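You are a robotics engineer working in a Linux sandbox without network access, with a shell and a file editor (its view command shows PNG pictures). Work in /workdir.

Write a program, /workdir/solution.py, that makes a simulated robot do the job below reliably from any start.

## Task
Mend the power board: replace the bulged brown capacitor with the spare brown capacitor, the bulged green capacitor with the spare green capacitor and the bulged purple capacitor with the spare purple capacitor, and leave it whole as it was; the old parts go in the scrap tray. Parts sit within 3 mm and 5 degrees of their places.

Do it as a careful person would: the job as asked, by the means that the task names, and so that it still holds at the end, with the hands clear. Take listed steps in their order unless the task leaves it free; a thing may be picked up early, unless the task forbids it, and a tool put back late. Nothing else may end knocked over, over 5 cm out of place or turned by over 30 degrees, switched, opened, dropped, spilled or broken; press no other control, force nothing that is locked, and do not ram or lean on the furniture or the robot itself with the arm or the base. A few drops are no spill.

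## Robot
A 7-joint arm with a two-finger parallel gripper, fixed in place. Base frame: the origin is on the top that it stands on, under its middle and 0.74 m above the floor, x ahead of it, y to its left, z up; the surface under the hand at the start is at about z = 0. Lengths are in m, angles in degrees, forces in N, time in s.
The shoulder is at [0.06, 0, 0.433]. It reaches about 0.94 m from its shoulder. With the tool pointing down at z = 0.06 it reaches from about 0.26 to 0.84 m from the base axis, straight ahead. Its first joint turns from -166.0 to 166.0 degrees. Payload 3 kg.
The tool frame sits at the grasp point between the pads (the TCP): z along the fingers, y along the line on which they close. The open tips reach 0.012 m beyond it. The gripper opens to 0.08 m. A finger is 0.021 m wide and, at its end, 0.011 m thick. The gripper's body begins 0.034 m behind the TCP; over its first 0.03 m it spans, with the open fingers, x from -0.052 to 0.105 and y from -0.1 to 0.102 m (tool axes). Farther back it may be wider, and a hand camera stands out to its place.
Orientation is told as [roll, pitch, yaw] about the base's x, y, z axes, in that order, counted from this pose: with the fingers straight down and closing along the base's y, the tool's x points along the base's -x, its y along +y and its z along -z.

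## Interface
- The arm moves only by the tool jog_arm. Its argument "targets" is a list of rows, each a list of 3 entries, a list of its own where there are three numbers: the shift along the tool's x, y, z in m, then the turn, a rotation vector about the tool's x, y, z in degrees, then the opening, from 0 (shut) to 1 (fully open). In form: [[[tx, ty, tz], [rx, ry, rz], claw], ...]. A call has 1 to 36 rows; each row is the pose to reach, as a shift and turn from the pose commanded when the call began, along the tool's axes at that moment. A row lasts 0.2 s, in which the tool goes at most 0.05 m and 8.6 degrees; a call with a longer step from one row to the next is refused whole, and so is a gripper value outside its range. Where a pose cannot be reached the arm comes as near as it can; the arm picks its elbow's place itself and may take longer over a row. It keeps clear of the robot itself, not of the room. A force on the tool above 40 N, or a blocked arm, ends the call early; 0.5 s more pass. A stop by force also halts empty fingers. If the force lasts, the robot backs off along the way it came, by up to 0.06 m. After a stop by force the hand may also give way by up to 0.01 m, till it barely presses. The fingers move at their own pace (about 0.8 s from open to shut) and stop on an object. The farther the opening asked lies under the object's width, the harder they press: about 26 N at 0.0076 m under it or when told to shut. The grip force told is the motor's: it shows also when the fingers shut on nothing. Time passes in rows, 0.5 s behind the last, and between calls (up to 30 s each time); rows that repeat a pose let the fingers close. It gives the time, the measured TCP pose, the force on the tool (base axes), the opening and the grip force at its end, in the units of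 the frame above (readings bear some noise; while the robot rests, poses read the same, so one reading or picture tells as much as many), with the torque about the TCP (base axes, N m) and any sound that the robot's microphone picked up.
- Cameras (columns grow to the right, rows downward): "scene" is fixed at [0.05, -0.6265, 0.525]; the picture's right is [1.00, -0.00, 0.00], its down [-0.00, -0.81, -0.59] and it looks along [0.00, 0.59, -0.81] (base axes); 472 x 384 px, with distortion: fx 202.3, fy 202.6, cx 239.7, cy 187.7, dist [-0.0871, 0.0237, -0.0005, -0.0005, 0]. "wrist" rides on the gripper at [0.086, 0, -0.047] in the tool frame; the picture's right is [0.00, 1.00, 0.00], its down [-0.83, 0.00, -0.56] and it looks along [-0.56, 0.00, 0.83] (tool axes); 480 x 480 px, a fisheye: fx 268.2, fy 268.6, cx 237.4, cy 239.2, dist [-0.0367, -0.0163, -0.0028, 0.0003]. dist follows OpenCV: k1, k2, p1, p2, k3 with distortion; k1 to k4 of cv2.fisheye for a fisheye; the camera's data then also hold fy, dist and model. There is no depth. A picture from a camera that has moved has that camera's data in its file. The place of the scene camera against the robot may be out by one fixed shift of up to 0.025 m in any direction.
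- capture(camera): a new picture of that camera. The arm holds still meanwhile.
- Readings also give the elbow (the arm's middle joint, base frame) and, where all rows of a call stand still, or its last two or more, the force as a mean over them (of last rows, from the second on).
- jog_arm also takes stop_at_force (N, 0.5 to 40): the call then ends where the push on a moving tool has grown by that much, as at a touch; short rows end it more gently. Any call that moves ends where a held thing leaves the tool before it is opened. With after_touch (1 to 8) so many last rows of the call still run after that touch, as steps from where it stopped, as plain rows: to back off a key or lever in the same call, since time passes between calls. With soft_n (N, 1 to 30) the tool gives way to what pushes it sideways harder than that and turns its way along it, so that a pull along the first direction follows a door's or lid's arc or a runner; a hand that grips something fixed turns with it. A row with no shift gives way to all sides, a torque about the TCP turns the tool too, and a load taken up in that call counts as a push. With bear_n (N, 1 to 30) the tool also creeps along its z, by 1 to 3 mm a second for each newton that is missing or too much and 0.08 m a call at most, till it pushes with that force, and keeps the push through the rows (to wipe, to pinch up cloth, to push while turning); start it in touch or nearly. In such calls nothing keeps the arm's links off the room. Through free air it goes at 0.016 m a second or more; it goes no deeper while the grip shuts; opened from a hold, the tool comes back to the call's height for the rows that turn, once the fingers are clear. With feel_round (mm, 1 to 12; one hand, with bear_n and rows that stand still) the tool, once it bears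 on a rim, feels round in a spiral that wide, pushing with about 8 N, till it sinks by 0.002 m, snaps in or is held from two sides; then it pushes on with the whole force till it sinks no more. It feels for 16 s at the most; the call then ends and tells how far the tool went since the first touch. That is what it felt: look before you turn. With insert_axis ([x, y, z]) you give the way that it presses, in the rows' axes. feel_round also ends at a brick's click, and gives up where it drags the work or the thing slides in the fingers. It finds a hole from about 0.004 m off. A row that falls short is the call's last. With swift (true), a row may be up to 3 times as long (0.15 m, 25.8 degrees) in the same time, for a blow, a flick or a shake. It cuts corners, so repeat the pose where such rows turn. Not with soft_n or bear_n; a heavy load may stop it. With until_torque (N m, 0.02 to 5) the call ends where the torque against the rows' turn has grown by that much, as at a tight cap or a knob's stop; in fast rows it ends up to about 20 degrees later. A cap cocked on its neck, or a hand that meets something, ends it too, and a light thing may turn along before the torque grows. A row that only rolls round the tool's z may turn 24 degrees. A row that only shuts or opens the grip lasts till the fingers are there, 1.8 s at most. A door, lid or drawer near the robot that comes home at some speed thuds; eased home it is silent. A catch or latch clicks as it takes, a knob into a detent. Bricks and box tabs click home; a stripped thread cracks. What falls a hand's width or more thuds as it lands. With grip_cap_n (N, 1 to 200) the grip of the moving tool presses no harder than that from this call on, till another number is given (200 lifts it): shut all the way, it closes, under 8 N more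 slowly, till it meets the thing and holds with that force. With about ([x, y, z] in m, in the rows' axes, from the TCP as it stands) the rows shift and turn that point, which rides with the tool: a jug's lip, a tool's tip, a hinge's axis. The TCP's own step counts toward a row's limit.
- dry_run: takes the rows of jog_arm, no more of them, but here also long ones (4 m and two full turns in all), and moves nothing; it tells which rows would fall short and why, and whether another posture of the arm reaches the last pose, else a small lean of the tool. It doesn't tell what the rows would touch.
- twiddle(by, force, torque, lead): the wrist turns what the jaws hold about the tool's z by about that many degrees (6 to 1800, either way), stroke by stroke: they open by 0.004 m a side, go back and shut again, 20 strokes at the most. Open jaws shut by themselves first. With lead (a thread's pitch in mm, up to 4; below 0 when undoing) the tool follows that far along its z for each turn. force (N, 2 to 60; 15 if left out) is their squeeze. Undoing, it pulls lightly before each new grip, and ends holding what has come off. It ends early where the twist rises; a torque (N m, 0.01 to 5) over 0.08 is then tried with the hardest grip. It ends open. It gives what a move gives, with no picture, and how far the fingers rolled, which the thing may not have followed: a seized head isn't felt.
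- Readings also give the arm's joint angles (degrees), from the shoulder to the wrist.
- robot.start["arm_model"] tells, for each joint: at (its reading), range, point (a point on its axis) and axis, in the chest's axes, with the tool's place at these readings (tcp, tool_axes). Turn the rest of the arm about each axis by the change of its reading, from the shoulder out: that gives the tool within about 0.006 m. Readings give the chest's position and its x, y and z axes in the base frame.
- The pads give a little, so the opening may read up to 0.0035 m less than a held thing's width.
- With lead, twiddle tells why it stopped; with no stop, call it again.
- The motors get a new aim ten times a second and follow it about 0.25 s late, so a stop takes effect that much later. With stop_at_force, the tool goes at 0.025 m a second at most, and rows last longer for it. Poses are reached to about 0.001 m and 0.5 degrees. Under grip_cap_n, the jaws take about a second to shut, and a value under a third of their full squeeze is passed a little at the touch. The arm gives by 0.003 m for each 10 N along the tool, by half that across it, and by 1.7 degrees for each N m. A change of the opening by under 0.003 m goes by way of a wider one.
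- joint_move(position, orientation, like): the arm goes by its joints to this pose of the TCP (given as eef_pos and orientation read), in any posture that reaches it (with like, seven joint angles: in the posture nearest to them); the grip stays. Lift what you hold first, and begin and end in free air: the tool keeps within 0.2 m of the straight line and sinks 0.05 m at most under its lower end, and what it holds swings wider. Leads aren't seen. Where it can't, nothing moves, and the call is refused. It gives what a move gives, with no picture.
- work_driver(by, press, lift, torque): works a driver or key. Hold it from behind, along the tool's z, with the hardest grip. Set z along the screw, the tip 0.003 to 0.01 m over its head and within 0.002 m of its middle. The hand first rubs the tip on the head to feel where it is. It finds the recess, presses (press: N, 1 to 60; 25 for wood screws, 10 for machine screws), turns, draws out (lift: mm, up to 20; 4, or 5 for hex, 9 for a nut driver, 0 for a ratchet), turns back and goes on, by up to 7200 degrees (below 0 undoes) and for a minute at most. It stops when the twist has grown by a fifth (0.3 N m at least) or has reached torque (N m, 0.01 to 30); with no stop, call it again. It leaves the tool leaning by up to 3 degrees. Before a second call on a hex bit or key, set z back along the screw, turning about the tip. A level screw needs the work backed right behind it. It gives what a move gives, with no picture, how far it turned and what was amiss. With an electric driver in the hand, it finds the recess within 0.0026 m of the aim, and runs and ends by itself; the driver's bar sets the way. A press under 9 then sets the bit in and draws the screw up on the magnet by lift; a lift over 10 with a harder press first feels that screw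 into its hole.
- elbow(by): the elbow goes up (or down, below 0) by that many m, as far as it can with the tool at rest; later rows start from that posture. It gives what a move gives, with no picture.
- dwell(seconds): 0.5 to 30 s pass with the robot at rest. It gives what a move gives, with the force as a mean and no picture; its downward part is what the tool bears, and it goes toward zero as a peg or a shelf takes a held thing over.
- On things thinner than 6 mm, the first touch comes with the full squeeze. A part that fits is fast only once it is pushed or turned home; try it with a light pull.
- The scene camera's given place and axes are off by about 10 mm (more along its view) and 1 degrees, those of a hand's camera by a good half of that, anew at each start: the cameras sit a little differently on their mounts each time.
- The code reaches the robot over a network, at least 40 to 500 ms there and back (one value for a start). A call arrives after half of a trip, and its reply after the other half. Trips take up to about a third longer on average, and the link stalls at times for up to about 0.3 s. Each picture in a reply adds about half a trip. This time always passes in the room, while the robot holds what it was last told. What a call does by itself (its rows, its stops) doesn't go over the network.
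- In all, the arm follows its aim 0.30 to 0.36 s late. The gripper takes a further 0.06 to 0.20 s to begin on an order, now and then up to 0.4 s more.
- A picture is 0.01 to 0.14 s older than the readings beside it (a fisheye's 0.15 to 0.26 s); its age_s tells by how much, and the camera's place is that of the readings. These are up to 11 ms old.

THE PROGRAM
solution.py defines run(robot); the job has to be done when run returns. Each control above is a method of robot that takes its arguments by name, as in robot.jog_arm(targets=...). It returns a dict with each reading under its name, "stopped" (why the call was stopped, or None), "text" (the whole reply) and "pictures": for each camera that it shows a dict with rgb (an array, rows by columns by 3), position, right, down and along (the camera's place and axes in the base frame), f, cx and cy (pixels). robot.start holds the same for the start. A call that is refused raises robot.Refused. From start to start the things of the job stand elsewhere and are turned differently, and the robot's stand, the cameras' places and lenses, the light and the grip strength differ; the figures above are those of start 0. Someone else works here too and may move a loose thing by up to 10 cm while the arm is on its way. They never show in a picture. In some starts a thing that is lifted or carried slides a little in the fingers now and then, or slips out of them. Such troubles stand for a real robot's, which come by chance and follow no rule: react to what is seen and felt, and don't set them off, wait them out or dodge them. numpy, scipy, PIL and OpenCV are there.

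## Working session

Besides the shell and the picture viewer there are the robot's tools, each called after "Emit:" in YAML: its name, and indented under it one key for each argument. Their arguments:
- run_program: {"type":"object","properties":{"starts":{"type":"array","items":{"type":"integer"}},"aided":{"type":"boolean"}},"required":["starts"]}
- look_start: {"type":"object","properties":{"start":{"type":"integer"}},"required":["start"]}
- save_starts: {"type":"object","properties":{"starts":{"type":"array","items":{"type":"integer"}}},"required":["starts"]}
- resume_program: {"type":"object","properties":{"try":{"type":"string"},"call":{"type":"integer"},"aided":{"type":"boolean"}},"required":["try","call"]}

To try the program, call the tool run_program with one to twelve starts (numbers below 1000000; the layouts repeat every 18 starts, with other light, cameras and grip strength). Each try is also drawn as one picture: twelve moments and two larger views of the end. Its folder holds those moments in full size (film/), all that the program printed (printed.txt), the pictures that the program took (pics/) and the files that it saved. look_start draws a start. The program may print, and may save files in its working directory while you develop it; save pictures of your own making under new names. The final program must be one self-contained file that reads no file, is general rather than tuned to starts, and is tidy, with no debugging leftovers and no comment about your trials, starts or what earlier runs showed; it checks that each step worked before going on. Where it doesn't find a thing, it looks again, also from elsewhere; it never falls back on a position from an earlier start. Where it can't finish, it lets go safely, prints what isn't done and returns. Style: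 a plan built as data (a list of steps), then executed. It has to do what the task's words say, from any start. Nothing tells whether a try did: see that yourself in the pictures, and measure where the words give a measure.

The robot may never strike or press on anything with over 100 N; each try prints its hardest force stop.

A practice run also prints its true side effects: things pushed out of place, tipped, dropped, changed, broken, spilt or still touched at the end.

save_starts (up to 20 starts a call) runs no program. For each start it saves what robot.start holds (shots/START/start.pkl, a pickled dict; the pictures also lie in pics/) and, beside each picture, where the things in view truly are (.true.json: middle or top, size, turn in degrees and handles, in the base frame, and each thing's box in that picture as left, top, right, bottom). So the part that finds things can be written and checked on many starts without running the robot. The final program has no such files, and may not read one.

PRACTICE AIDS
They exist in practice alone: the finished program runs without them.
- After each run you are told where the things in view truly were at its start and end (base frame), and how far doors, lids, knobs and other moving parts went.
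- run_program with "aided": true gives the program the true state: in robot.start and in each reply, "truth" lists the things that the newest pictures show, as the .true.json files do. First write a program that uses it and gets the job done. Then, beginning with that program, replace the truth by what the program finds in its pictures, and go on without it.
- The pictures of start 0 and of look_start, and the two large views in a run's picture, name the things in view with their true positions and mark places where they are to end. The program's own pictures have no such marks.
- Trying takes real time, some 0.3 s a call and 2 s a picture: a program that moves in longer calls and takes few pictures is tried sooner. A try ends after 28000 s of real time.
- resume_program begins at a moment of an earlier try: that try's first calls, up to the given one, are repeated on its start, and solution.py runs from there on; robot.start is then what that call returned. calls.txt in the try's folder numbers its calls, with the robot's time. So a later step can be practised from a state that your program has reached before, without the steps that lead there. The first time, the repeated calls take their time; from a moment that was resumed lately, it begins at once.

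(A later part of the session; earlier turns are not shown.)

```bash
cd /workdir/dev; sed -n 255,335p s9_job.py; cat build.sh x8.py dbg2.py
```

```text
            self.require_still_there(name)
            arm.jog(*lifted(first, 0.02))
            self.lower(lifted(first, -0.004), force=2.0, step=0.003)
            if abs(arm.position[2] - first[0][2]) < 0.003:
                arm.jog(arm.aim[0] + last[0] - first[0], last[1], step=0.002, bear_n=3, stop_at_force=10.0)
            self.lift()
            self.mislay(name, can.centre + last[0] - first[0], "has been dragged")
        return self.locate(name)

    def require_still_there(self, name):
        place, can = self.bench.loose[name].centre, self.eyes.confirm(name)
        if not can:
            raise self.mislay(name, place, "is no longer where it was")
        return can

    def see_stripe(self, name):
        place, can = self.bench.loose[name].centre, self.eyes.find_stripe(name)
        if not can:
            raise self.mislay(name, place, "does not show from its sides")
        return can

    def pick_up(self, name):
        arm, can = self.arm, self.make_room(name)
        if can.standing and can.stripe is None and name[0] == SPARE:
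            can = self.see_stripe(name)
        rim = self.bench.rim_under(can)
        grasps = (self.lever_grasps(can, rim) if rim is not None
                  else self.top_grasps(can) if can.standing else self.side_grasps(can))
        try:
            poses = self.hover_over(grasps, openings_for(can.kind), can.centre, name)
        except NoWay:
            raise self.mislay(name, can.centre, "cannot be got at") from None
        seen = self.require_still_there(name)
        twist = turn("z", wrap(heading_of(seen.axis) - heading_of(can.axis)))
        pose, *levered = [(seen.centre + twist @ (position - can.centre), twist @ axes) for position, axes in poses]
        arm.jog(*lifted(pose, HOVER - 0.015))
        if not self.grasp_at(pose, name):
            raise self.mislay(name, can.centre, "could not be grasped")
        inside = (seen.centre - arm.position) @ arm.axes * [1, 0, 1]
        if seen.standing:
            roll = 0.0 if seen.stripe is None else heading_of(seen.stripe @ arm.axes)
            self.hold_upright(Grip(can.kind, inside - can.kind.length / 2 * UP, roll=roll))
        else:
            self.across = Can(can.kind, inside, seen.axis @ arm.axes)
        if levered:
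            self.lever_out(*levered)
        else:
            self.lift(step=0.008)

    def lever_out(self, tilted):
        """Tilt the held capacitor till its legs are free, and see that the foam has stayed behind."""
        arm, name, upright = self.arm, self.held, self.arm.aim
        arm.jog(*tilted, step=0.0015)
        self.lift(0.022, step=0.002)
        if not self.eyes.track(FOAM, self.eyes.picture()):
            arm.jog(*tilted, step=0.003)
            arm.jog(*upright, step=0.002)
            self.let_go(0.004)
            self.lift()
            self.eyes.find_again(FOAM)
            raise self.mislay(name, upright[0], "does not come out of the foam")
        arm.jog(*lifted(upright, HOVER), step=0.008)

    # ---- the old capacitor

    def take_out_old(self, kind):
        arm, bench, name, socket = self.arm, self.bench, (OLD, kind), (kind, self.socket[kind])
        if self.held == name or kind in self.scrapped:
            return
        if socket in bench.emptied:
            if bench.slabs[TRAY].distance_in_plan(self.locate(name).centre) < -0.008:
                self.scrapped.add(kind)
            else:
                self.pick_up(name)
            return
        top = bench.socket(*socket) + (kind.length - GRIP_DEPTH - 0.002) * UP
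        grasps = [(0.0, (top, hand_axes(bench.slabs[BOARD].heading + heading))) for heading in range(0, 360, 15)]
        axes = self.hover_over(grasps, openings_for(kind), top + 0.01 * UP, socket)[0][1]
        self.require_in_place(BOARD, self.eyes.picture())
        pose = at_height(bench.socket(*socket), top[2]), axes
        arm.jog(*lifted(pose, 0.03))
cd /workdir/dev
if [ "$1" = final ]; then cat s[1-9]_*.py > ../solution.py; else cat s[1-9]_*.py dbg2.py $1 > ../solution.py; fi
python -c "import ast;ast.parse(open('../solution.py').read());exec(open('../solution.py').read())"; wc -l ../solution.py
PLAN[:]=[s for s in PLAN[:-1] if not s[2] or s[2][0] is GREEN or s[0].startswith('find')]
import pickle as _pk, traceback as _tb, builtins as _bi
_LOG=[]; _ST={}
def _note(tag,**k): _LOG.append(('note',dict(tag=tag,**k),None))
def print(*a):
    b=_ST.get('job') and _ST['job'].bench; d=lambda x:x and x.__dict__.copy()
    _note('print',text=' '.join(map(str,a)),bench=b and dict(table=d(b.table),leaflet=d(b.leaflet),slabs={k.shade:d(v) for k,v in b.slabs.items()},loose={(k[0],k[1].colour):_plain(v) for k,v in b.loose.items()},emptied=[(k.colour,i) for k,i in b.emptied]))
_ji=Job.__init__
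def _jinit(s,r): _ST['job']=s; _ji(s,r)
Job.__init__=_jinit
class Rec:
    def __init__(s, r): s.r=r; s.start=r.start; s.Refused=r.Refused; _LOG.append(('start',{},r.start)); s.n=0
    def __getattr__(s, n):
        def f(**k):
            try: o=getattr(s.r,n)(**k); s.n+=1
            except s.r.Refused as e:
                _LOG.append((n,dict(k,call=s.n),'REFUSED '+str(e))); raise
            _LOG.append((n,dict(k,call=s.n),_packed(o))); return o
        return f
def _plain(x):
    if isinstance(x,Kind): return x.colour
    if isinstance(x,Slab): return x.shade
    if isinstance(x,Picture): return ('picture',getattr(x,'index',None))
    if isinstance(x,(Can,Grip,Block)): return {k:_plain(v) for k,v in x.__dict__.items()}
    if isinstance(x,(list,tuple)): return [_plain(v) for v in x[:8]]
    if isinstance(x,(int,float,str,np.ndarray,np.generic,type(None))): return x
    return type(x).__name__
def _wrap(f,name,enter=False):
    def g(*a,**k):
        if enter: _note('enter',name=name,args=_plain(a[1:]))
        r=f(*a,**k)
        if not enter: _note('result',name=name,args=_plain(a),value=_plain(r))
        return r
    return g
for _n in 'fit_can locate_grip find_roll lid_at find_holes right_way_round find_slab stripe_of fit_rim top_tint stripe_towards'.split(): globals()[_n]=_wrap(globals()[_n],_n)
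for _n in [m for m in 'pick_up lever_out lay_at_edge take_by_top stand_in_foam plug push_in put_down recover drags'.split() if hasattr(Job,m)]: setattr(Job,_n,_wrap(getattr(Job,_n),_n,True))
for _n in 'inspect survey find_again find_stripe'.split(): setattr(Eyes,_n,_wrap(getattr(Eyes,_n),_n,True))
for _s in PLAN: _s[1][:]=[_wrap(f,f.__name__,True) for f in _s[1]]
_trk=Eyes.track
def _track(self,slab,picture):
    b=self.bench.slabs[slab]; r=_trk(self,slab,picture); _note('result',name='track',args=_plain([slab,picture,b]),value=_plain([r,self.bench.slabs[slab]])); return r
Eyes.track=_track
Eyes.track_edge=_wrap(Eyes.track_edge,'track_edge')
_pic=Eyes.picture
def _picture(self):
    p=_pic(self); p.index=len(_LOG)-1; _LOG[-1][1].update(offset=self.camera.offset,axes=self.camera.axes,pose=p.carrier,opening=self.arm.opening,gain=self.camera.gain); return p
Eyes.picture=_picture
def _packed(o):
    if not isinstance(o,dict) or not o.get('pictures'): return o
    return dict(o,pictures={c:dict(p,rgb=cv2.imencode('.png',np.asarray(p['rgb'],np.uint8))[1].tobytes()) for c,p in o['pictures'].items()})
_run=run
def run(robot):
    import time; t0=time.process_time()
    try: _run(Rec(robot))
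    except Exception: print('CRASH',_tb.format_exc())
    finally:
        import resource; _pk.dump(_LOG,open('log.pkl','wb')); T=[k['text'] for n,k,o in _LOG if n=='note' and k['tag']=='print']
        _bi.print(sum(t.startswith('Done') for t in T),'of',len(PLAN),'cpu',round(time.process_time()-t0),'MB',resource.getrusage(0).ru_maxrss//1000,[t for t in T if not t.startswith('Done')])
```

```bash
cd /workdir/dev; cat s1_base.py s2_motion.py
```

```text
"""Mend the power board: swap its three bulged capacitors for the spares.

Lengths are in metres, angles in degrees, forces in newtons.  A pose is a pair
(position, axes) in the base frame, with the axes as the columns of a matrix.
"""
from dataclasses import dataclass, replace
from functools import lru_cache
from itertools import islice

import cv2
import numpy as np
from scipy import ndimage
from scipy.optimize import least_squares, minimize
from scipy.spatial.transform import Rotation


class Setback(Exception):
    """A step did not work out."""


class NoWay(Setback):
    """The arm cannot get to a pose."""


class Slipped(Setback):
    """What was held has left the fingers."""


class Lost(Setback):
    """A thing was not found anywhere."""


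# --------------------------------------------------------------------------- geometry

UP = np.array([0.0, 0.0, 1.0])
TOOL_DOWN = np.diag([-1.0, 1.0, -1.0])


def turn(axis, angle):
    return Rotation.from_euler(axis, angle, degrees=True).as_matrix()


def turn_vector(matrix):
    return Rotation.from_matrix(matrix).as_rotvec(degrees=True)


def turn_by(vector):
    return Rotation.from_rotvec(vector, degrees=True).as_matrix()


def level(heading):
    """The level unit vector with this heading."""
    return np.array([np.cos(np.radians(heading)), np.sin(np.radians(heading)), 0.0])


def heading_of(vector):
    return float(np.degrees(np.arctan2(vector[1], vector[0])))


def wrap(angle, period=360.0):
    return (angle + period / 2) % period - period / 2


def at_height(point, z):
    return np.array([point[0], point[1], z])


def apart(one, other):
    """The distance in plan."""
    return np.linalg.norm(one[..., :2] - other[..., :2], axis=-1)


def hand_axes(heading, tilt=0.0):
    """Tool axes with the camera towards `heading` and the fingers tilted from straight down towards it."""
    return turn("z", heading + 180) @ turn("y", tilt) @ TOOL_DOWN


def axes_from_angles(angles):
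    return turn("xyz", angles) @ TOOL_DOWN


def angles_from_axes(axes):
    m = axes @ TOOL_DOWN
    yaw = np.arctan2(m[1, 0], m[0, 0])
    rest = turn("z", -np.degrees(yaw)) @ m
    return np.degrees([np.arctan2(-rest[1, 2], rest[1, 1]), np.arctan2(-rest[2, 0], rest[0, 0]), yaw])


def between(start, end, step, turn_step=7.0):
    """Poses on the straight way from one pose (left out) to another."""
    shift, twist = end[0] - start[0], turn_vector(start[1].T @ end[1])
    count = max(1, int(np.ceil(max(np.linalg.norm(shift) / step, np.linalg.norm(twist) / turn_step))))
    return [(start[0] + shift * k / count, start[1] @ turn_by(twist * k / count)) for k in range(1, count + 1)]


def lattice(*ranges):
    return np.stack(np.meshgrid(*ranges, indexing="ij"), -1)


@dataclass
class Block:
    """An upright box, or with `rounding` equal to its half sizes an upright cylinder."""
    centre: np.ndarray
    heading: float
    half: tuple
    top: float
    bottom: float = -1.0
    rounding: float = 0.0

    def local(self, points):
        return (points[..., :2] - self.centre[:2]) @ turn("z", self.heading)[:2, :2]

    def world(self, points):
        return points @ turn("z", self.heading).T + at_height(self.centre, self.top)

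    def distance_in_plan(self, points):
        out = np.abs(self.local(points)) - self.half + self.rounding
        return np.linalg.norm(np.maximum(out, 0), axis=-1) + np.minimum(out.max(-1), 0) - self.rounding

    def distance(self, points):
        plan = self.distance_in_plan(points)
        rise = np.maximum(points[..., 2] - self.top, self.bottom - points[..., 2])
        return np.hypot(np.maximum(plan, 0), np.maximum(rise, 0)) + np.minimum(np.maximum(plan, rise), 0)


# --------------------------------------------------------------------------- the arm

TIGHTEST_ELBOW = 170.0  # folded further, the arm comes too near the robot's body
JOINT_MARGIN = 2.5
FULL_OPENING = 0.08
FINGER_TIP = 0.012
FINGER_HALF_WIDTH = 0.0105
FINGER_PROFILE = ((FINGER_TIP, 0.011), (0.002, 0.012), (-0.0035, 0.022), (-0.012, 0.022), (-0.024, 0.027))
ROBOT_STAND = [
    Block(np.array([0.0, 0.05]), 0.0, (0.152, 0.177), 0.101),
    Block(np.array([0.02, 0.0]), 0.0, (0.115, 0.095), 0.24, rounding=0.07),
    Block(np.array([0.06, 0.0]), 0.0, (0.075, 0.075), 0.5, rounding=0.075),
]


def spheres(xs, ys, zs, radius):
    centres = lattice(xs, ys, zs).reshape(-1, 3)
    return np.column_stack([centres, np.full(len(centres), radius)])


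HAND = np.vstack([
    spheres(np.linspace(-0.024, 0.024, 4), np.linspace(-0.094, 0.094, 13), [-0.042], 0.008),
    spheres([-0.018, 0.018], [-0.088, 0.088], [-0.06, -0.085], 0.016),
    spheres([0.0], np.linspace(-0.074, 0.074, 7), [-0.072], 0.034),
    spheres([-0.037], [-0.015, 0.015], [-0.077, -0.1], 0.02),
    spheres([0.094], [0.0], [-0.057], 0.023),
    spheres([0.07], [0.0], [-0.082], 0.016),
    spheres([0.045], [0.0], [-0.1], 0.02),
    spheres([0.0], [0.0], [-0.125], 0.06),
    spheres([0.0], [0.0], [-0.18, -0.24], 0.07),
])
NO_LOAD = np.zeros((0, 4))


@lru_cache
def fingers(opening, count=3):
    """Points on the two fingers, in the tool frame."""
    across = np.linspace(-FINGER_HALF_WIDTH, FINGER_HALF_WIDTH, count)
    return np.vstack([spheres(across, side * (opening / 2 + np.linspace(0, thickness, count)), [z], 0.0)
                      for z, thickness in FINGER_PROFILE for side in (-1, 1)])


class Kinematics:
    """The arm's geometry; every method works on many postures at once."""

    def __init__(self, start):
        model, chest, origin = start["arm_model"], np.array(start["chest axes"]).T, np.array(start["chest position"])
        self.reference = np.array(model["at"])
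        self.low, self.high = np.array(model["range"]).T
        self.high[3] = min(self.high[3], TIGHTEST_ELBOW)
        self.points = np.array(model["point"]) @ chest.T + origin
        self.axes = np.array(model["axis"]) @ chest.T
        self.axes /= np.linalg.norm(self.axes, axis=1, keepdims=True)
        self.tcp = chest @ model["tcp"] + origin
        self.tool = Rotation.from_matrix(chest @ np.array(model["tool_axes"]).T).as_matrix()

    def forward(self, postures):
        """TCP, tool axes, joint points and joint axes."""
        rotation, shift = np.tile(np.eye(3), (len(postures), 1, 1)), np.zeros((len(postures), 3))
        points, axes = [], []
        for point, axis, angle in zip(self.points, self.axes, (postures - self.reference).T):
            points.append(rotation @ point + shift)
            axes.append(rotation @ axis)
            rotation = rotation @ turn_by(angle[:, None] * axis)
            shift = points[-1] - rotation @ point
        return rotation @ self.tcp + shift, rotation @ self.tool, np.stack(points, 1), np.stack(axes, 1)

    def pose(self, posture):
        tcp, tool = self.forward(posture[None])[:2]
        return tcp[0], tool[0]

    def solve(self, postures, pose, rounds, centring=0.0):
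        """Bring the postures to the pose by least joint motion; also tell which of them got there."""
        for done in range(rounds + 1):
            tcp, tool, points, axes = self.forward(postures)
            error = np.hstack([pose[0] - tcp, 0.2 * np.radians(turn_vector(pose[1] @ tool.transpose(0, 2, 1)))])
            if done == rounds:
                return postures, np.linalg.norm(error, axis=1) < 5e-4
            rates = np.concatenate([np.cross(axes, tcp[:, None] - points), 0.2 * axes], 2)
            inverse = rates @ np.linalg.inv(rates.transpose(0, 2, 1) @ rates + 2e-5 * np.eye(6))
            push = np.maximum(self.low + 20 - postures, 0) - np.maximum(postures - self.high + 20, 0)
            push = np.radians(push) * (centring if done < rounds - 4 else 0.0)
            error -= np.einsum("njk,nj->nk", rates, push)
            change = np.degrees(np.einsum("njk,nk->nj", inverse, error) + push)
            change *= 25 / np.maximum(np.abs(change).max(1, keepdims=True), 25)
            postures = np.clip(postures + change, self.low, self.high)

    def postures_for(self, pose, present):
        """A spread of postures that reach the pose."""
        bearing = heading_of(pose[0] - self.points[0])
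        seeds = [[bearing - swivel, 25, swivel, 130, forearm, 25, hand]
                 for swivel in (-30, 0, 30) for forearm in range(-150, 151, 50) for hand in (-160, -80, 0, 80)]
        postures, reached = self.solve(np.vstack([present, seeds]), pose, 24, centring=0.3)
        postures = postures[reached & (np.abs(postures[:, 2]) < 100)]
        return postures[np.unique(np.round(postures / 12), axis=0, return_index=True)[1]]

    def strain(self, postures):
        """How awkward each posture is: joints near their ends, the elbow low or to the side."""
        room = np.minimum(postures - self.low, self.high - postures)
        elbow = self.forward(postures)[2][:, 3]
        swivel = np.abs(postures[:, 2]) / 60 + np.maximum(0.55 - elbow[:, 2], 0) * 10
        return np.where(room.min(1) < JOINT_MARGIN, np.inf, (np.maximum(1 - room / 20, 0) ** 2).sum(1) * 3 + swivel)

    def body(self, postures, carried):
        """Sphere centres and radii of the hand, of the tool-frame spheres `carried`, and of wrist and forearm."""
        tcp, tool, points, _ = self.forward(postures)
        riding = np.vstack([HAND, carried])
        share = np.linspace(0, 1, 5)[:, None]
        forearm = points[:, None, 4] * (1 - share) + points[:, None, 3] * share
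        centres = np.concatenate([tcp[:, None] + riding[:, :3] @ tool.transpose(0, 2, 1), forearm], 1)
        return centres, np.concatenate([riding[:, 3], [0.09, 0.09, 0.075, 0.075, 0.09]])


class Arm:
    """Moves the robot.  `bench.distance(points)` tells how far points are from what stands about."""

    def __init__(self, robot, bench):
        self.robot, self.bench = robot, bench
        self.kinematics = Kinematics(robot.start)
        self.random = np.random.default_rng(0)
        self.load = NO_LOAD  # spheres (tool frame) that cover what is held, each as wide as that is
        self.blocked = []    # postures in which the arm met something
        self.jaws = min(robot.start["opening"], FULL_OPENING)
        self.read(robot.start)

    def read(self, reply, aim=None):
        """Take in a reply and see that the load is still held.  Rows count from the aim; a stop resets it."""
        self.position, self.axes = np.array(reply["eef_pos"]), axes_from_angles(reply["orientation"])
        self.posture, self.opening = np.array(reply["joint angles"]), reply["opening"]
        self.force = np.array(reply.get("mean force", reply["contact_force"]))
        self.stopped, self.heard = bool(reply["stopped"]), str(reply.get("heard") or "")
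        self.aim = self.pose if aim is None or self.stopped or np.linalg.norm(aim[0] - self.position) > 0.004 else aim
        if len(self.load) and self.jaws == 0 and self.opening < 2 * self.load[0, 3] - 0.005:
            self.load = NO_LOAD
            raise Slipped("the fingers are empty")

    @property
    def pose(self):
        return self.position, self.axes

    # ---- planning

    def gaps(self, postures, opening=None):
        """Least distance to anything for each posture: of hand and arm, and of the fingers with their load."""
        carried = np.vstack([fingers(self.opening if opening is None else opening), self.load])
        centres, radii = self.kinematics.body(postures, carried)
        gap = self.bench.distance(centres) - radii
        for block in ROBOT_STAND:
            gap[:, :-3] = np.minimum(gap[:, :-3], block.distance(centres[:, :-3]) - radii[:-3])
        for posture in self.blocked:
            gap[:, 0] = np.minimum(gap[:, 0], (np.abs(postures - posture)[:, :4].max(1) - 4) / 500)
        front = np.zeros(len(radii), bool)
        front[len(HAND):len(HAND) + len(carried)] = True
        return gap[:, ~front].min(1), gap[:, front].min(1)

    def options(self, way, opening=None, margin=0.004):
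        """Postures, with their costs and best first, from which the tool can be jogged along a list of poses."""
        starts = self.kinematics.postures_for(way[0], self.posture)
        if not len(starts):
            return []
        postures, worst = starts, self.kinematics.strain(starts)
        body, front = self.gaps(starts, opening)
        worst[front < 0.006] = np.inf
        for start, end in zip(way, way[1:]):
            for pose in between(start, end, 0.015):
                postures, reached = self.kinematics.solve(postures, pose, 3)
                worst = np.maximum(worst, np.where(reached, self.kinematics.strain(postures), np.inf))
                body = np.minimum(body, self.gaps(postures, opening)[0])
        cost = worst + np.abs(starts - self.posture).max(1) / 150 + np.maximum(1 - body / 0.025, 0) * 2
        cost[body < margin] = np.inf
        return [(cost[k], starts[k]) for k in np.argsort(cost) if np.isfinite(cost[k])]

    def route_gap(self, route):
        """The least clearance along straight joint motions, with less asked close to the two ends."""
        postures = np.vstack([np.linspace(a, b, int(np.abs(b - a).max() / 3) + 2) for a, b in zip(route, route[1:])])
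        gap = np.minimum(*self.gaps(postures))
        from_start, from_end = (np.abs(postures - end).max(1) for end in (route[0], route[-1]))
        first, last = gap[[0, -1]] - 0.3 * np.abs(gap[[0, -1]])
        wanted = np.minimum(0.02, np.minimum(first + from_start * 3e-4, last + from_end * 3e-4))
        return (gap - wanted + 1e-3).min()

    def raised(self, posture, rise):
        kinematics = self.kinematics
        position, axes = kinematics.pose(posture)
        outward = level(heading_of(position)) * rise * self.random.uniform(0, 0.6)
        posture = kinematics.solve(posture[None], (position + rise * UP + outward, axes), 8)[0][0]
        return np.clip(posture, kinematics.low + JOINT_MARGIN, kinematics.high - JOINT_MARGIN)

    def route_to(self, goal, direct):
        routes = [[self.posture, goal]] if direct else []
        for rise in np.linspace(0.03, 0.3, 12):
            first, last = self.raised(self.posture, rise), self.raised(goal, rise)
            middle = self.raised((first + last) / 2 + self.random.normal(0, rise * 40, 7), rise / 2)
            routes += [[self.posture, self.raised((self.posture + goal) / 2, rise), goal],
                       [self.posture, first, last, goal], [self.posture, first, middle, last, goal]]
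        if len(self.load):
            routes.sort(key=self.overhang)
        return next((route for route in routes if self.route_gap(route) > 0), None)

    def overhang(self, route):
        """How far a route takes the load out over the floor."""
        postures = np.vstack([np.linspace(a, b, 12) for a, b in zip(route, route[1:])])
        return max(self.bench.table.distance_in_plan(self.kinematics.forward(postures)[0]).max(), 0.0)

    # ---- moving

    def swing(self, posture, pose=None, splits=2):
        """One straight joint motion, in halves if the robot refuses it whole; tell whether it was made."""
        aim = pose or self.kinematics.pose(posture)
        try:
            self.read(self.robot.joint_move(position=aim[0].tolist(), orientation=angles_from_axes(aim[1]).tolist(),
                                            like=posture.tolist()), aim)
        except self.robot.Refused:
            return (splits > 0 and self.swing((self.posture + posture) / 2, None, splits - 1)
                    and (self.stopped or self.swing(posture, aim, splits - 1)))
        return True

    def travel(self, goal, pose):
        """Go through free air to the posture that holds the pose; tell whether the arm got there."""
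        for attempt in range(3):
            route = self.route_to(goal, direct=attempt == 0)
            if route is None:
                return False
            stops = [stop for a, b in zip(route, route[1:])
                     for stop in np.linspace(a, b, int(np.abs(b - a).max() / 70) + 2)[1:]]
            for stop in stops:
                before, last = self.posture, stop is stops[-1]
                if not self.swing(stop, pose if last else None):
                    break
                if self.stopped:
                    self.rest()
                    self.blocked.append(self.posture)
                    self.swing(before)
                    raise Setback("the arm was stopped on its way")
                if last:
                    return True
                if np.abs(self.posture - stop).max() > 10:
                    break
        return False

    def rows(self, poses):
        origin, frame = self.aim
        return [[(frame.T @ (position - origin)).tolist(), turn_vector(frame.T @ axes).tolist(),
                 self.jaws / FULL_OPENING] for position, axes in poses]

    def shortfall(self, poses):
        """Why the tool would not get along these poses; empty if it would."""
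        return str(self.robot.dry_run(targets=self.rows(poses)).get("would fall short") or "")

    def can_hold(self, pose):
        """Whether some posture holds the tool at the pose, clear of the robot itself."""
        shortfall = self.shortfall([pose])
        return not shortfall or "another posture" in shortfall

    def reach(self, ways, opening=None, margin=0.004):
        """Go to the start of the best of several (penalty, list of poses); return that one's index."""
        ranked = sorted((cost + penalty, index, rank, posture) for index, (penalty, way) in enumerate(ways)
                        for rank, (cost, posture) in enumerate(self.options(way, opening, margin)[:3]))
        held = lru_cache(lambda index: self.can_hold(ways[index][1][-1]))
        for _, index, _, posture in islice((entry for entry in ranked if held(entry[1])), 8):
            way = ways[index][1]
            if self.travel(posture, way[0]) and (len(way) == 1 or not self.shortfall(way[1:])):
                return index
        raise NoWay("the arm finds no clear way there")

    def jog(self, position, axes=None, step=0.03, **options):
        """Move the tool straight to a pose; tell whether it got there unhindered."""
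        goal = (np.asarray(position, float), self.aim[1] if axes is None else axes)
        while True:
            poses = between(self.aim, goal, step)
            self.read(self.robot.jog_arm(targets=self.rows(poses[:36]), **options), poses[:36][-1])
            if self.stopped or len(poses) <= 36:
                return not self.stopped and np.linalg.norm(self.position - goal[0]) < 0.005

    def set_jaws(self, opening, **options):
        self.jaws = min(opening, FULL_OPENING)
        self.read(self.robot.jog_arm(targets=self.rows([self.aim]), **options), self.aim)

    def bear_down(self, force, **options):
        """Push along the tool with this force."""
        self.read(self.robot.jog_arm(targets=self.rows([self.aim] * 3), bear_n=force, **options))

    def rest(self):
        self.read(self.robot.dwell(seconds=0.5), self.aim)
```

```bash
cd /workdir/dev; cat ../runs/057_start4062/printed.txt | cut -c1-900; python tr.py ../runs/057_start4062/ -q | cut -c1-200 | head -120; cat tr.py | head -40
```

```text
6 of 7 cpu 57 MB 283 ['the spare green capacitor does not come out of the foam', 'the spare green capacitor could not be grasped', 'the spare green capacitor could not be grasped', 'the spare green capacitor could not be grasped', 'the spare green capacitor could not be grasped', 'the spare green capacitor could not be grasped', 'the spare green capacitor could not be grasped', 'the spare green capacitor could not be grasped', 'the spare green capacitor could not be grasped', 'the spare green capacitor could not be grasped', 'the spare green capacitor could not be grasped', 'the spare green capacitor could not be grasped', 'Not done: seat the spare green capacitor']
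1 == look_over_table ()
5 == survey (0)
18     fit_rim (block([ 644.9 -339. ] 314.1) (3, 1))
19     fit_rim (block([ 273.5 -153.1] 102.3) (1, 4))
20     fit_rim (block([ 273.3 -154.9] 102.3) (1, 4))
21     fit_rim (block([ 275.7 -151.4] 102.2) (1, 4))
22     find_slab block([ 273.5 -153.1] 102.3)
23     find_slab None
24     fit_rim (block([ 513.9 -275.9] 146.7) (1, 4))
25     fit_rim (block([ 504.1 -271.7] 146.7) (1, 4))
26     fit_rim (block([ 516.9 -275.5] 146.8) (1, 4))
27     find_slab block([ 513.9 -275.9] 146.7)
28 == survey (0.08)
41     fit_rim (block([ 621.7 -313.5] 314.1) (6, 1))
42     fit_rim (block([ 273.5 -153.1] 102.3) (1, 4))
43     fit_rim (block([ 273.3 -154.9] 102.3) (1, 4))
44     fit_rim (block([ 275.7 -151.4] 102.2) (1, 4))
45     fit_rim (block([ 276.  -153.7] 102.1) (1, 4))
46     fit_rim (block([ 274.6 -154.6] 102.2) (1, 4))
47     fit_rim (block([ 277.6 -150.8] 102.2) (1, 4))
48     find_slab block([ 273.5 -153.1] 102.3)
49     fit_rim (block([ 392.6 -392.4] 134.0) (1, 4))
50     fit_rim (block([ 393.5 -389.5] 134.1) (1, 4))
51     find_slab block([ 393.5 -389.5] 134.1)
52     fit_rim (block([ 513.9 -275.9] 146.7) (1, 4))
53     fit_rim (block([ 504.1 -271.7] 146.7) (1, 4))
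54     fit_rim (block([ 516.9 -275.5] 146.8) (1, 4))
55     fit_rim (block([ 516.4 -277.7] 146.7) (1, 4))
56     fit_rim (block([ 509.9 -275.8] 146.8) (1, 4))
57     find_slab block([ 513.9 -275.9] 146.7)
58 >>> Done: find the board, the trays and the leaflet
59 == calibrate_camera ()
60   dry: would fall short: row 1 (row 1: the arm would meet the robot's body; short by 0.035 m and 2.0 degrees; another posture of the arm reaches the last pos
70   dry: would fall short: row 1 (row 1: the arm would meet the robot's body; short by 0.054 m and 111.0 degrees; another posture of the arm reaches the last p
79   dry: would fall short: row 1 (row 1: joint 5, 6 at its end (1 is at the shoulder); short by 0.012 m and 57.0 degrees; another posture of the arm reaches th
96     fit_rim (block([ 276.4 -155.8] 103.1) (5, 4))
97     fit_rim (block([ 655.8 -335.3] 314.8) (3, 1))
98     fit_rim (block([ 277.  -155.2] 103.0) (1, 4))
99     fit_rim (block([ 277.3 -155.7] 103.0) (1, 4))
100     fit_rim (block([ 277.8 -155.8] 103.2) (1, 4))
101     find_slab block([ 277.3 -155.7] 103.0)
102     fit_rim (block([ 395.2 -389.7] 134.8) (1, 4))
103     fit_rim (block([ 396.1 -390.5] 134.9) (1, 4))
104     find_slab block([ 396.1 -390.5] 134.9)
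105     fit_rim (block([ 517.1 -274.6] 147.5) (1, 4))
106     fit_rim (block([ 512.8 -272.5] 147.7) (1, 4))
107     find_slab block([ 517.1 -274.6] 147.5)
108     top_tint (2,)
109     top_tint (2,)
110     top_tint (2,)
111     top_tint (2,)
112     top_tint (2,)
113     top_tint (2,)
114     top_tint (2,)
115     top_tint (2,)
116     top_tint (2,)
117     top_tint (2,)
118     top_tint (2,)
119     top_tint (2,)
120     top_tint (2,)
121     top_tint (2,)
122     top_tint (2,)
123     top_tint (2,)
124     top_tint (2,)
125     top_tint (2,)
126 >>> Done: measure the board and find the bulged capacitors
127 == find_spare (brown)
128 == inspect ((spare brown) [ 417.6 -527.2    9. ])
138     fit_can (can(brown [ 417.2 -528.6    8.4] 43) 0.796)
140 >>> Done: find the spare brown capacitor
141 == find_spare (green)
142 == inspect ((spare green) [ 374.6 -313.     8. ])
151     fit_can (can(green [ 381.5 -326.2   26.2] U) 0.618)
153 >>> Done: find the spare green capacitor
154 == find_spare (purple)
155 == inspect ((spare purple) [ 430.5 -347.6    6.5])
164     fit_can (can(purple [ 430.  -349.6    7.3] 85) 0.823)
166 >>> Done: find the spare purple capacitor
167 == take_out_old (green)
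175     fit_rim (block([ 276.6 -156.1] 283.0) (1, 4))
176     track (True block([ 276.6 -156.1] 283.0))
180   c99 t118 jog_a  [ 288.8 -199.1   64.7] [   0    0 -107] F [ 0.2  0.6 -0.4] op14.9 pop 
184     fit_rim (block([ 276.6 -156.1] 283.0) (1, 4))
185     track (True block([ 276.6 -156.1] 283.0))
186     find_holes ([ 288.8 -200.3   29.8] 0.956)
187 == scrap_old (green)
196     track (True block([ 517.1 -274.6] 147.5))
201 == inspect ((bulged green) [ 517.1 -274.6   31. ])
211     fit_can (can(green [ 502.2 -271.1   11.5] 166) 0.743)
213 >>> Done: put the bulged green capacitor in the scrap tray
214 == take_spare (green)
215 == pick_up ((spare green))
216 == find_stripe ((spare green))
231     fit_can (can(green [ 381.7 -327.6   26.6] U) 0.59)
232     stripe_of [366.1 930.6   0. ]
240     fit_can (can(green [ 381.2 -327.1   26.6] U) 0.685)
244 == lever_out (([ 386.3 -332.2   32.1] (3, 3)))
249     fit_rim (block([ 396.1 -390.5] 134.9) (1, 4))
250     track (False block([ 396.1 -390.5] 134.9))
255 == find_again (foam)
260     fit_rim (block([ 401.1 -389.3] 137.0) (1, 4))
261     find_slab block([ 401.1 -389.3] 137.0)
262 >>> the spare green capacitor does not come out of the foam
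263 == recover ()
265 == take_spare (green)
266 == pick_up ((spare green))
267 == inspect ((spare green) [ 381.2 -327.1   25. ])
276     fit_can (can(green [ 439.9 -308.9    9.8] -29) 0.67)
278 == drags ((spare green))
286     fit_can (can(green [ 441.7 -309.6    9.8] 151) 0.715)
291 == inspect ((spare green) [ 388.5 -298.3    9.8])
302     fit_can (can(green [ 437.  -308.5    8.4] 151) 0.871)
304 == drags ((spare green))
312     fit_can (can(green [ 437.1 -308.7    8.4] 150) 0.825)
317 == inspect ((spare green) [ 385.5 -298.     8.4])
328     fit_can (can(green [ 425.2 -307.6    8.7] 150) 0.867)
330 == drags ((spare green))
338     fit_can (can(green [ 425.3 -308.     8.7] 149) 0.828)
343 == inspect ((spare green) [ 378.1 -289.2    8.7])
353     fit_can (can(green [ 398.5 -299.4    8. ] 147) 0.902)
"""trace RUN [from] [to] : compact listing of a run's log"""
import sys,numpy as np
from view import log
np.set_printoptions(precision=1,suppress=True,linewidth=200)
def f(x):
    if isinstance(x,dict):
        if 'top' in x and 'roll' in x: return f"grip({x['top']*1000} l{x['lean']:.1f} r{x['roll']:.1f})"
        if 'axis' in x: return f"can({x['kind']} {x['centre']*1000} {'U' if abs(x['axis'][2])>.85 else round(np.degrees(np.arctan2(x['axis'][1],x['axis'][0])))})"
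        if 'half' in x: return f"block({x['centre']*1000} {x['heading']:.1f})"
    if isinstance(x,np.ndarray): return str(x*1000 if x.shape==(3,) else x.shape)
    if isinstance(x,(list,tuple)): return '('+' '.join(map(f,x))+')'
    if isinstance(x,(float,np.floating)): return f'{x:.3g}'
    return str(x)
def trace(run,a=0,b=10**9,moves=True):
    L=log(run)
    for i,(n,k,o) in enumerate(L):
        if not a<=i<=b: continue
        if n=='note':
            if k['tag']=='print': print(i,'>>>',k['text'])
            elif k['tag']=='enter': print(i,'==',k['name'],f(k['args'])[:80])
            elif k['name'] not in('right_way_round',): print(i,'   ',k['name'],f(k['value']))
        elif isinstance(o,str): print(i,n,o[:150])
        elif n=='capture': 
            if moves: print(i,'  capture')
        elif n=='dry_run':
            if o.get('would fall short'): print(i,'  dry:',o['text'][:150])
        elif n!='start' and n!='dwell' and (moves or o['stopped'] and 'as was asked' not in o['stopped'] or o.get('heard')):
            print(i,f"  c{k['call']} t{o['t']:.0f}",n[:5],{a:b for a,b in k.items() if a in('stop_at_force','bear_n','feel_round')} or '',np.array(o['eef_pos'])*1000,np.round(o['orientation']).astype(int),'F',np.array(o['contact_force']),f"op{o['opening']*1000:.1f}",o.get('heard') or '',(o['stopped'] or '')[:70])
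if __name__=='__main__':
    A=[x for x in sys.argv[1:] if x!='-q']; trace(A[0],*map(int,A[1:]),moves='-q' not in sys.argv) if len(A)>1 else trace(A[0],moves='-q' not in sys.argv)
```

```bash
cd /workdir/dev; cat s5_caps.py
```

```text
# --------------------------------------------------------------------------- finding capacitors

@dataclass(frozen=True)
class Kind:
    """A type of capacitor, and the two sockets that the board has for it (board frame)."""
    colour: str
    radius: float
    length: float
    pitch: float
    sockets: tuple


BROWN = Kind("brown", 0.009, 0.032, 0.0075, ((-0.030, -0.036), (-0.036, 0.009)))
GREEN = Kind("green", 0.008, 0.025, 0.0075, ((0.046, 0.002), (0.082, 0.002)))
PURPLE = Kind("purple", 0.0065, 0.021, 0.005, ((0.080, -0.036), (0.045, -0.036)))
KINDS = (BROWN, GREEN, PURPLE)
LEG = 0.006
BULGE = 0.0035
LID = 0.8
FOOT_ROUNDING = 0.0007


def unit(vectors):
    return vectors / (np.linalg.norm(vectors, axis=-1, keepdims=True) + 1e-12)


def circle(bearings):
    return np.stack([np.cos(np.radians(bearings)), np.sin(np.radians(bearings)), 0.0 * bearings], -1)


def side_of(axis):
    """A level direction at right angles to the axis."""
    return unit(np.cross(axis, [1e-6, 0.0, 1.0]))


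@dataclass
class Can:
    """A loose capacitor: its body's middle, the direction from legs to top and, if known, that of its stripe."""
    kind: Kind
    centre: np.ndarray
    axis: np.ndarray
    stripe: np.ndarray = None

    @property
    def top(self):
        return self.centre + self.axis * self.kind.length / 2

    @property
    def standing(self):
        return abs(self.axis[2]) > 0.85

    def block(self):
        radius, half = self.kind.radius, self.kind.length / 2
        if self.standing:
            return Block(self.centre, 0.0, (radius, radius), self.centre[2] + half, rounding=radius)
        return Block(self.centre - self.axis * LEG / 2, heading_of(self.axis), (half + LEG / 2, radius),
                     self.centre[2] + radius + abs(self.axis[2]) * half)

    def outline(self, camera):
        """A mesh of points that fills the body's outline as seen from a camera's place."""
        sight = self.centre - camera
        across = unit(np.cross(self.axis, sight))
        deep = np.cross(self.axis, across) * np.sign(self.axis @ sight + 1e-9)
        angles = np.linspace(0, np.pi, 13)[:, None, None]
        ends = self.axis * self.kind.length / 2 + np.sin(angles) * deep * self.kind.radius
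        return self.centre + np.cos(angles) * across * self.kind.radius + ends * np.linspace(-1, 1, 31)[:, None]

    def end(self, camera):
        """A mesh of points that fills a metal top at the end that faces a camera's place."""
        across, outward = side_of(self.axis), self.axis * np.sign(self.axis @ (camera - self.centre))
        angles = np.linspace(0, np.pi, 9)[:, None, None]
        deep = np.sin(angles) * np.cross(self.axis, across) * np.linspace(-1, 1, 9)[:, None]
        return self.centre + outward * self.kind.length / 2 + (np.cos(angles) * across + deep) * self.kind.radius * LID


def mesh_sum(picture, image, mesh):
    """The sum of an image over the pixels that a mesh of points covers."""
    pixels = picture.pixels(mesh)
    one, other = pixels[1:, 1:] - pixels[:-1, :-1], pixels[1:, :-1] - pixels[:-1, 1:]
    areas = np.abs(one[..., 0] * other[..., 1] - one[..., 1] * other[..., 0]) / 2
    return (picture.read(image, (pixels[1:, 1:] + pixels[:-1, :-1]) / 2) * areas).sum()


def closed(image):
    """The image with all dips narrower than a capacitor filled in."""
    return cv2.morphologyEx(image.astype(np.float32), cv2.MORPH_CLOSE, np.ones((51, 51)))


def ground_and_sleeve(picture, kind):
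    """The pixels of what capacitors lie on, and those that may be a sleeve of this kind.

    A sleeve mirrors the tray, the foam and the board, but is far duller than they are beside it."""
    def vivid(image, share):
        return image > share * closed(image)

    redness, yellowness = (picture.smooth[..., 0] - picture.smooth[..., other] for other in (1, 2))
    reddish, red = picture.mask("tray"), picture.tint[..., 0]
    in_tray = closed(cv2.erode(reddish.astype(np.uint8), np.ones((7, 7)))) > 0
    tray = np.where(in_tray, vivid(redness, 0.42) & vivid(red, 0.62), reddish) & vivid(picture.light, 0.45)
    tray |= reddish & (red > 1.0)
    board = picture.mask("board") & vivid(yellowness, 0.55)
    foam, sleeve = picture.mask("foam") & ~in_tray, picture.mask(kind.colour)
    if kind is BROWN:
        sleeve = (sleeve | reddish) & (picture.tint.sum(-1) > 0) & ~tray
    return picture.mask("mat") | foam | board | (tray & ~sleeve), sleeve & ~foam


@lru_cache(maxsize=4)
def evidence_for(picture, kind):
    """How well each pixel suits a body of this kind (-1 to 1), and how much better it suits a metal top.

    That is grey if it faces up; if it faces sideways, it mirrors the ground."""
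    (ground, sleeve), grey = ground_and_sleeve(picture, kind), picture.mask("metal")
    body = np.select([sleeve, ground, picture.mask("board"), picture.clear], [1.0, -1.0, 0.5, 0.3])
    body, lid = (cv2.GaussianBlur(image.astype(np.float32), (0, 0), 1.0) for image in (body, 0.7 * grey - 1.0 * sleeve))
    return body, lid, np.maximum(0.3 - body, 0)


def blobs(mask, width=4):
    """The pixel positions of each patch in a mask, lines thinner than `width` left out."""
    thick = cv2.morphologyEx(mask.astype(np.uint8), cv2.MORPH_OPEN, np.ones((width, width)))
    count, labels = cv2.connectedComponents(thick)
    pixels = np.argwhere(labels)
    return [pixels[labels[labels > 0] == label, ::-1] for label in range(1, count)]


def leads(pictures, kind, allowed, height=0.0):
    """Allowed places where something small lies on a surface of this height, the likeliest for the kind first."""
    found = []
    for picture in pictures:
        ground, sleeve = ground_and_sleeve(picture, kind)
        odd = picture.clear & ~ground
        odd[odd] = allowed(picture.on_plane(picture.grid[odd], height))
        sleeve &= odd
        for pixels in blobs(odd) + blobs(odd, 12) + blobs(sleeve):
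            point = picture.on_plane(pixels.mean(0), height + kind.radius)
            scale = picture.camera.focal[0] / np.linalg.norm(point - picture.position)
            spread = np.sqrt(np.linalg.eigvalsh(np.cov(pixels.T))) / scale
            if spread[0] > 0.0016 and spread[1] < 0.025:
                share = sleeve[pixels[:, 1], pixels[:, 0]].sum() / (2 * kind.radius * kind.length * scale ** 2)
                found.append((0.1 + min(share, 1.0) * min(0.012 / spread[1], 1.0) ** 2, point))
    found.sort(key=lambda lead: -lead[0] - sum(merit for merit, point in found if apart(point, lead[1]) < 0.02))
    points = [point for _, point in found]
    return [point for k, point in enumerate(points) if all(apart(point, earlier) > 0.015 for earlier in points[:k])]


def fit_can(pictures, guesses):
    """The body that covers its colours in the pictures best, and how well it does (1 at the most)."""
    evidence = [evidence_for(picture, guesses[0].kind) for picture in pictures]

    def score(can):
        return sum(mesh_sum(picture, body, can.outline(picture.position))
                   + max(mesh_sum(picture, lid if can.standing else mirror, can.end(picture.position)), 0.0)
                   for picture, (body, lid, mirror) in zip(pictures, evidence))

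    def polished(can):
        def moved(change):
            shift = np.append(change[:2], change[3] * (len(pictures) > 1)) / 1000
            return replace(can, centre=can.centre + shift, axis=turn("z", 5 * change[2]) @ can.axis)

        result = minimize(lambda change: change[3] ** 2 - score(moved(change)), np.zeros(4), method="Nelder-Mead",
                          options=dict(initial_simplex=3 * np.eye(5, 4), xatol=0.1, fatol=0.5))
        return moved(result.x)

    ranked = sorted(guesses, key=score, reverse=True)
    lying, standing = ([can for can in ranked if can.standing == flag] for flag in (False, True))
    can = max(map(polished, lying[:2] + standing[:2]), key=score)
    area, sleeve = np.array([[mesh_sum(picture, image, can.outline(picture.position)) + 1e-3
                              for image in (np.ones(body.shape), body > 0.6)]
                             for picture, (body, *_) in zip(pictures, evidence)]).T
    return can, min(score(can) / area.sum(), (4 if can.standing else 2.5) * (sleeve / (area + 1)).max())


def ways_to_rest(kind, picture, point, heights):
    """Bodies lying or standing on surfaces of these heights that would show where the point does."""
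    pixel = picture.pixels(point)
    ways = [(kind.radius, level(heading)) for heading in range(0, 180, 20)] + [(kind.length / 2, UP)]
    return [Can(kind, picture.on_plane(pixel, height + rise), axis) for height in heights for rise, axis in ways]


def directions_round(axis, step):
    """Unit vectors all round an axis, so many degrees apart."""
    side = side_of(axis)
    return circle(np.arange(0, 360, step)) @ np.array([side, np.cross(axis, side), axis])


def leg_evidence(pictures, can, directions):
    """For each direction from leg to leg, how clearly a pair of thin, bright legs shows beyond the body's foot."""
    pairs = directions * can.kind.pitch / 2
    reach = can.kind.length / 2 + np.linspace(0.0025, LEG - 0.0005, 4)[:, None]
    points = can.centre - can.axis * reach + np.stack([pairs, -pairs], 1)[:, :, None]
    total = 0.0
    for picture in pictures:
        red = np.log(picture.rgb[..., 0] + 15)
        ridges = cv2.dilate(cv2.morphologyEx(red, cv2.MORPH_TOPHAT, np.ones((7, 7))), np.ones((3, 3)))
        total += np.sqrt(picture.sample(ridges, points).mean(2).prod(1))
    return total


def right_way_round(pictures, can):
    """The same body with its axis towards its top."""
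    ways = [can] if can.standing else [can, replace(can, axis=-can.axis)]
    return max(ways, key=lambda way: leg_evidence(pictures, way, directions_round(way.axis, 15)).max())


def stripe_of(pictures, can):
    """The direction from a capacitor's axis to its grey stripe; if none shows, towards a leg on the unseen side."""
    normals, heights = directions_round(can.axis, 5), np.linspace(-0.2, 0.4, 13) * can.kind.length
    points = can.centre + normals[:, None] * can.kind.radius + np.outer(heights, can.axis)
    chroma = np.median([np.linalg.norm(picture.sample(picture.tint, points), axis=-1) for picture in pictures], axis=2)
    facing = np.array([(unit(picture.position - points.mean(1)) * normals).sum(1) for picture in pictures])
    weights = np.maximum(facing - 0.35, 0) * [picture.shows(points).mean(1) for picture in pictures]
    sleeve = np.percentile(chroma[weights > 0], 75) if weights.any() else 1.0
    greyness = (weights * np.clip((0.42 - chroma / sleeve) / 0.15, -1, 1)).sum(0)
    nearness = normals @ normals.T
    scores = ((nearness > 0.85) + 0.03 * nearness) @ greyness
    if not can.standing:
        legs = leg_evidence(pictures, can, normals)
        scores += 3 * legs / (legs.max() + 0.05)
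    return unit(np.exp(1.5 * (scores - scores.max())) @ normals)
```

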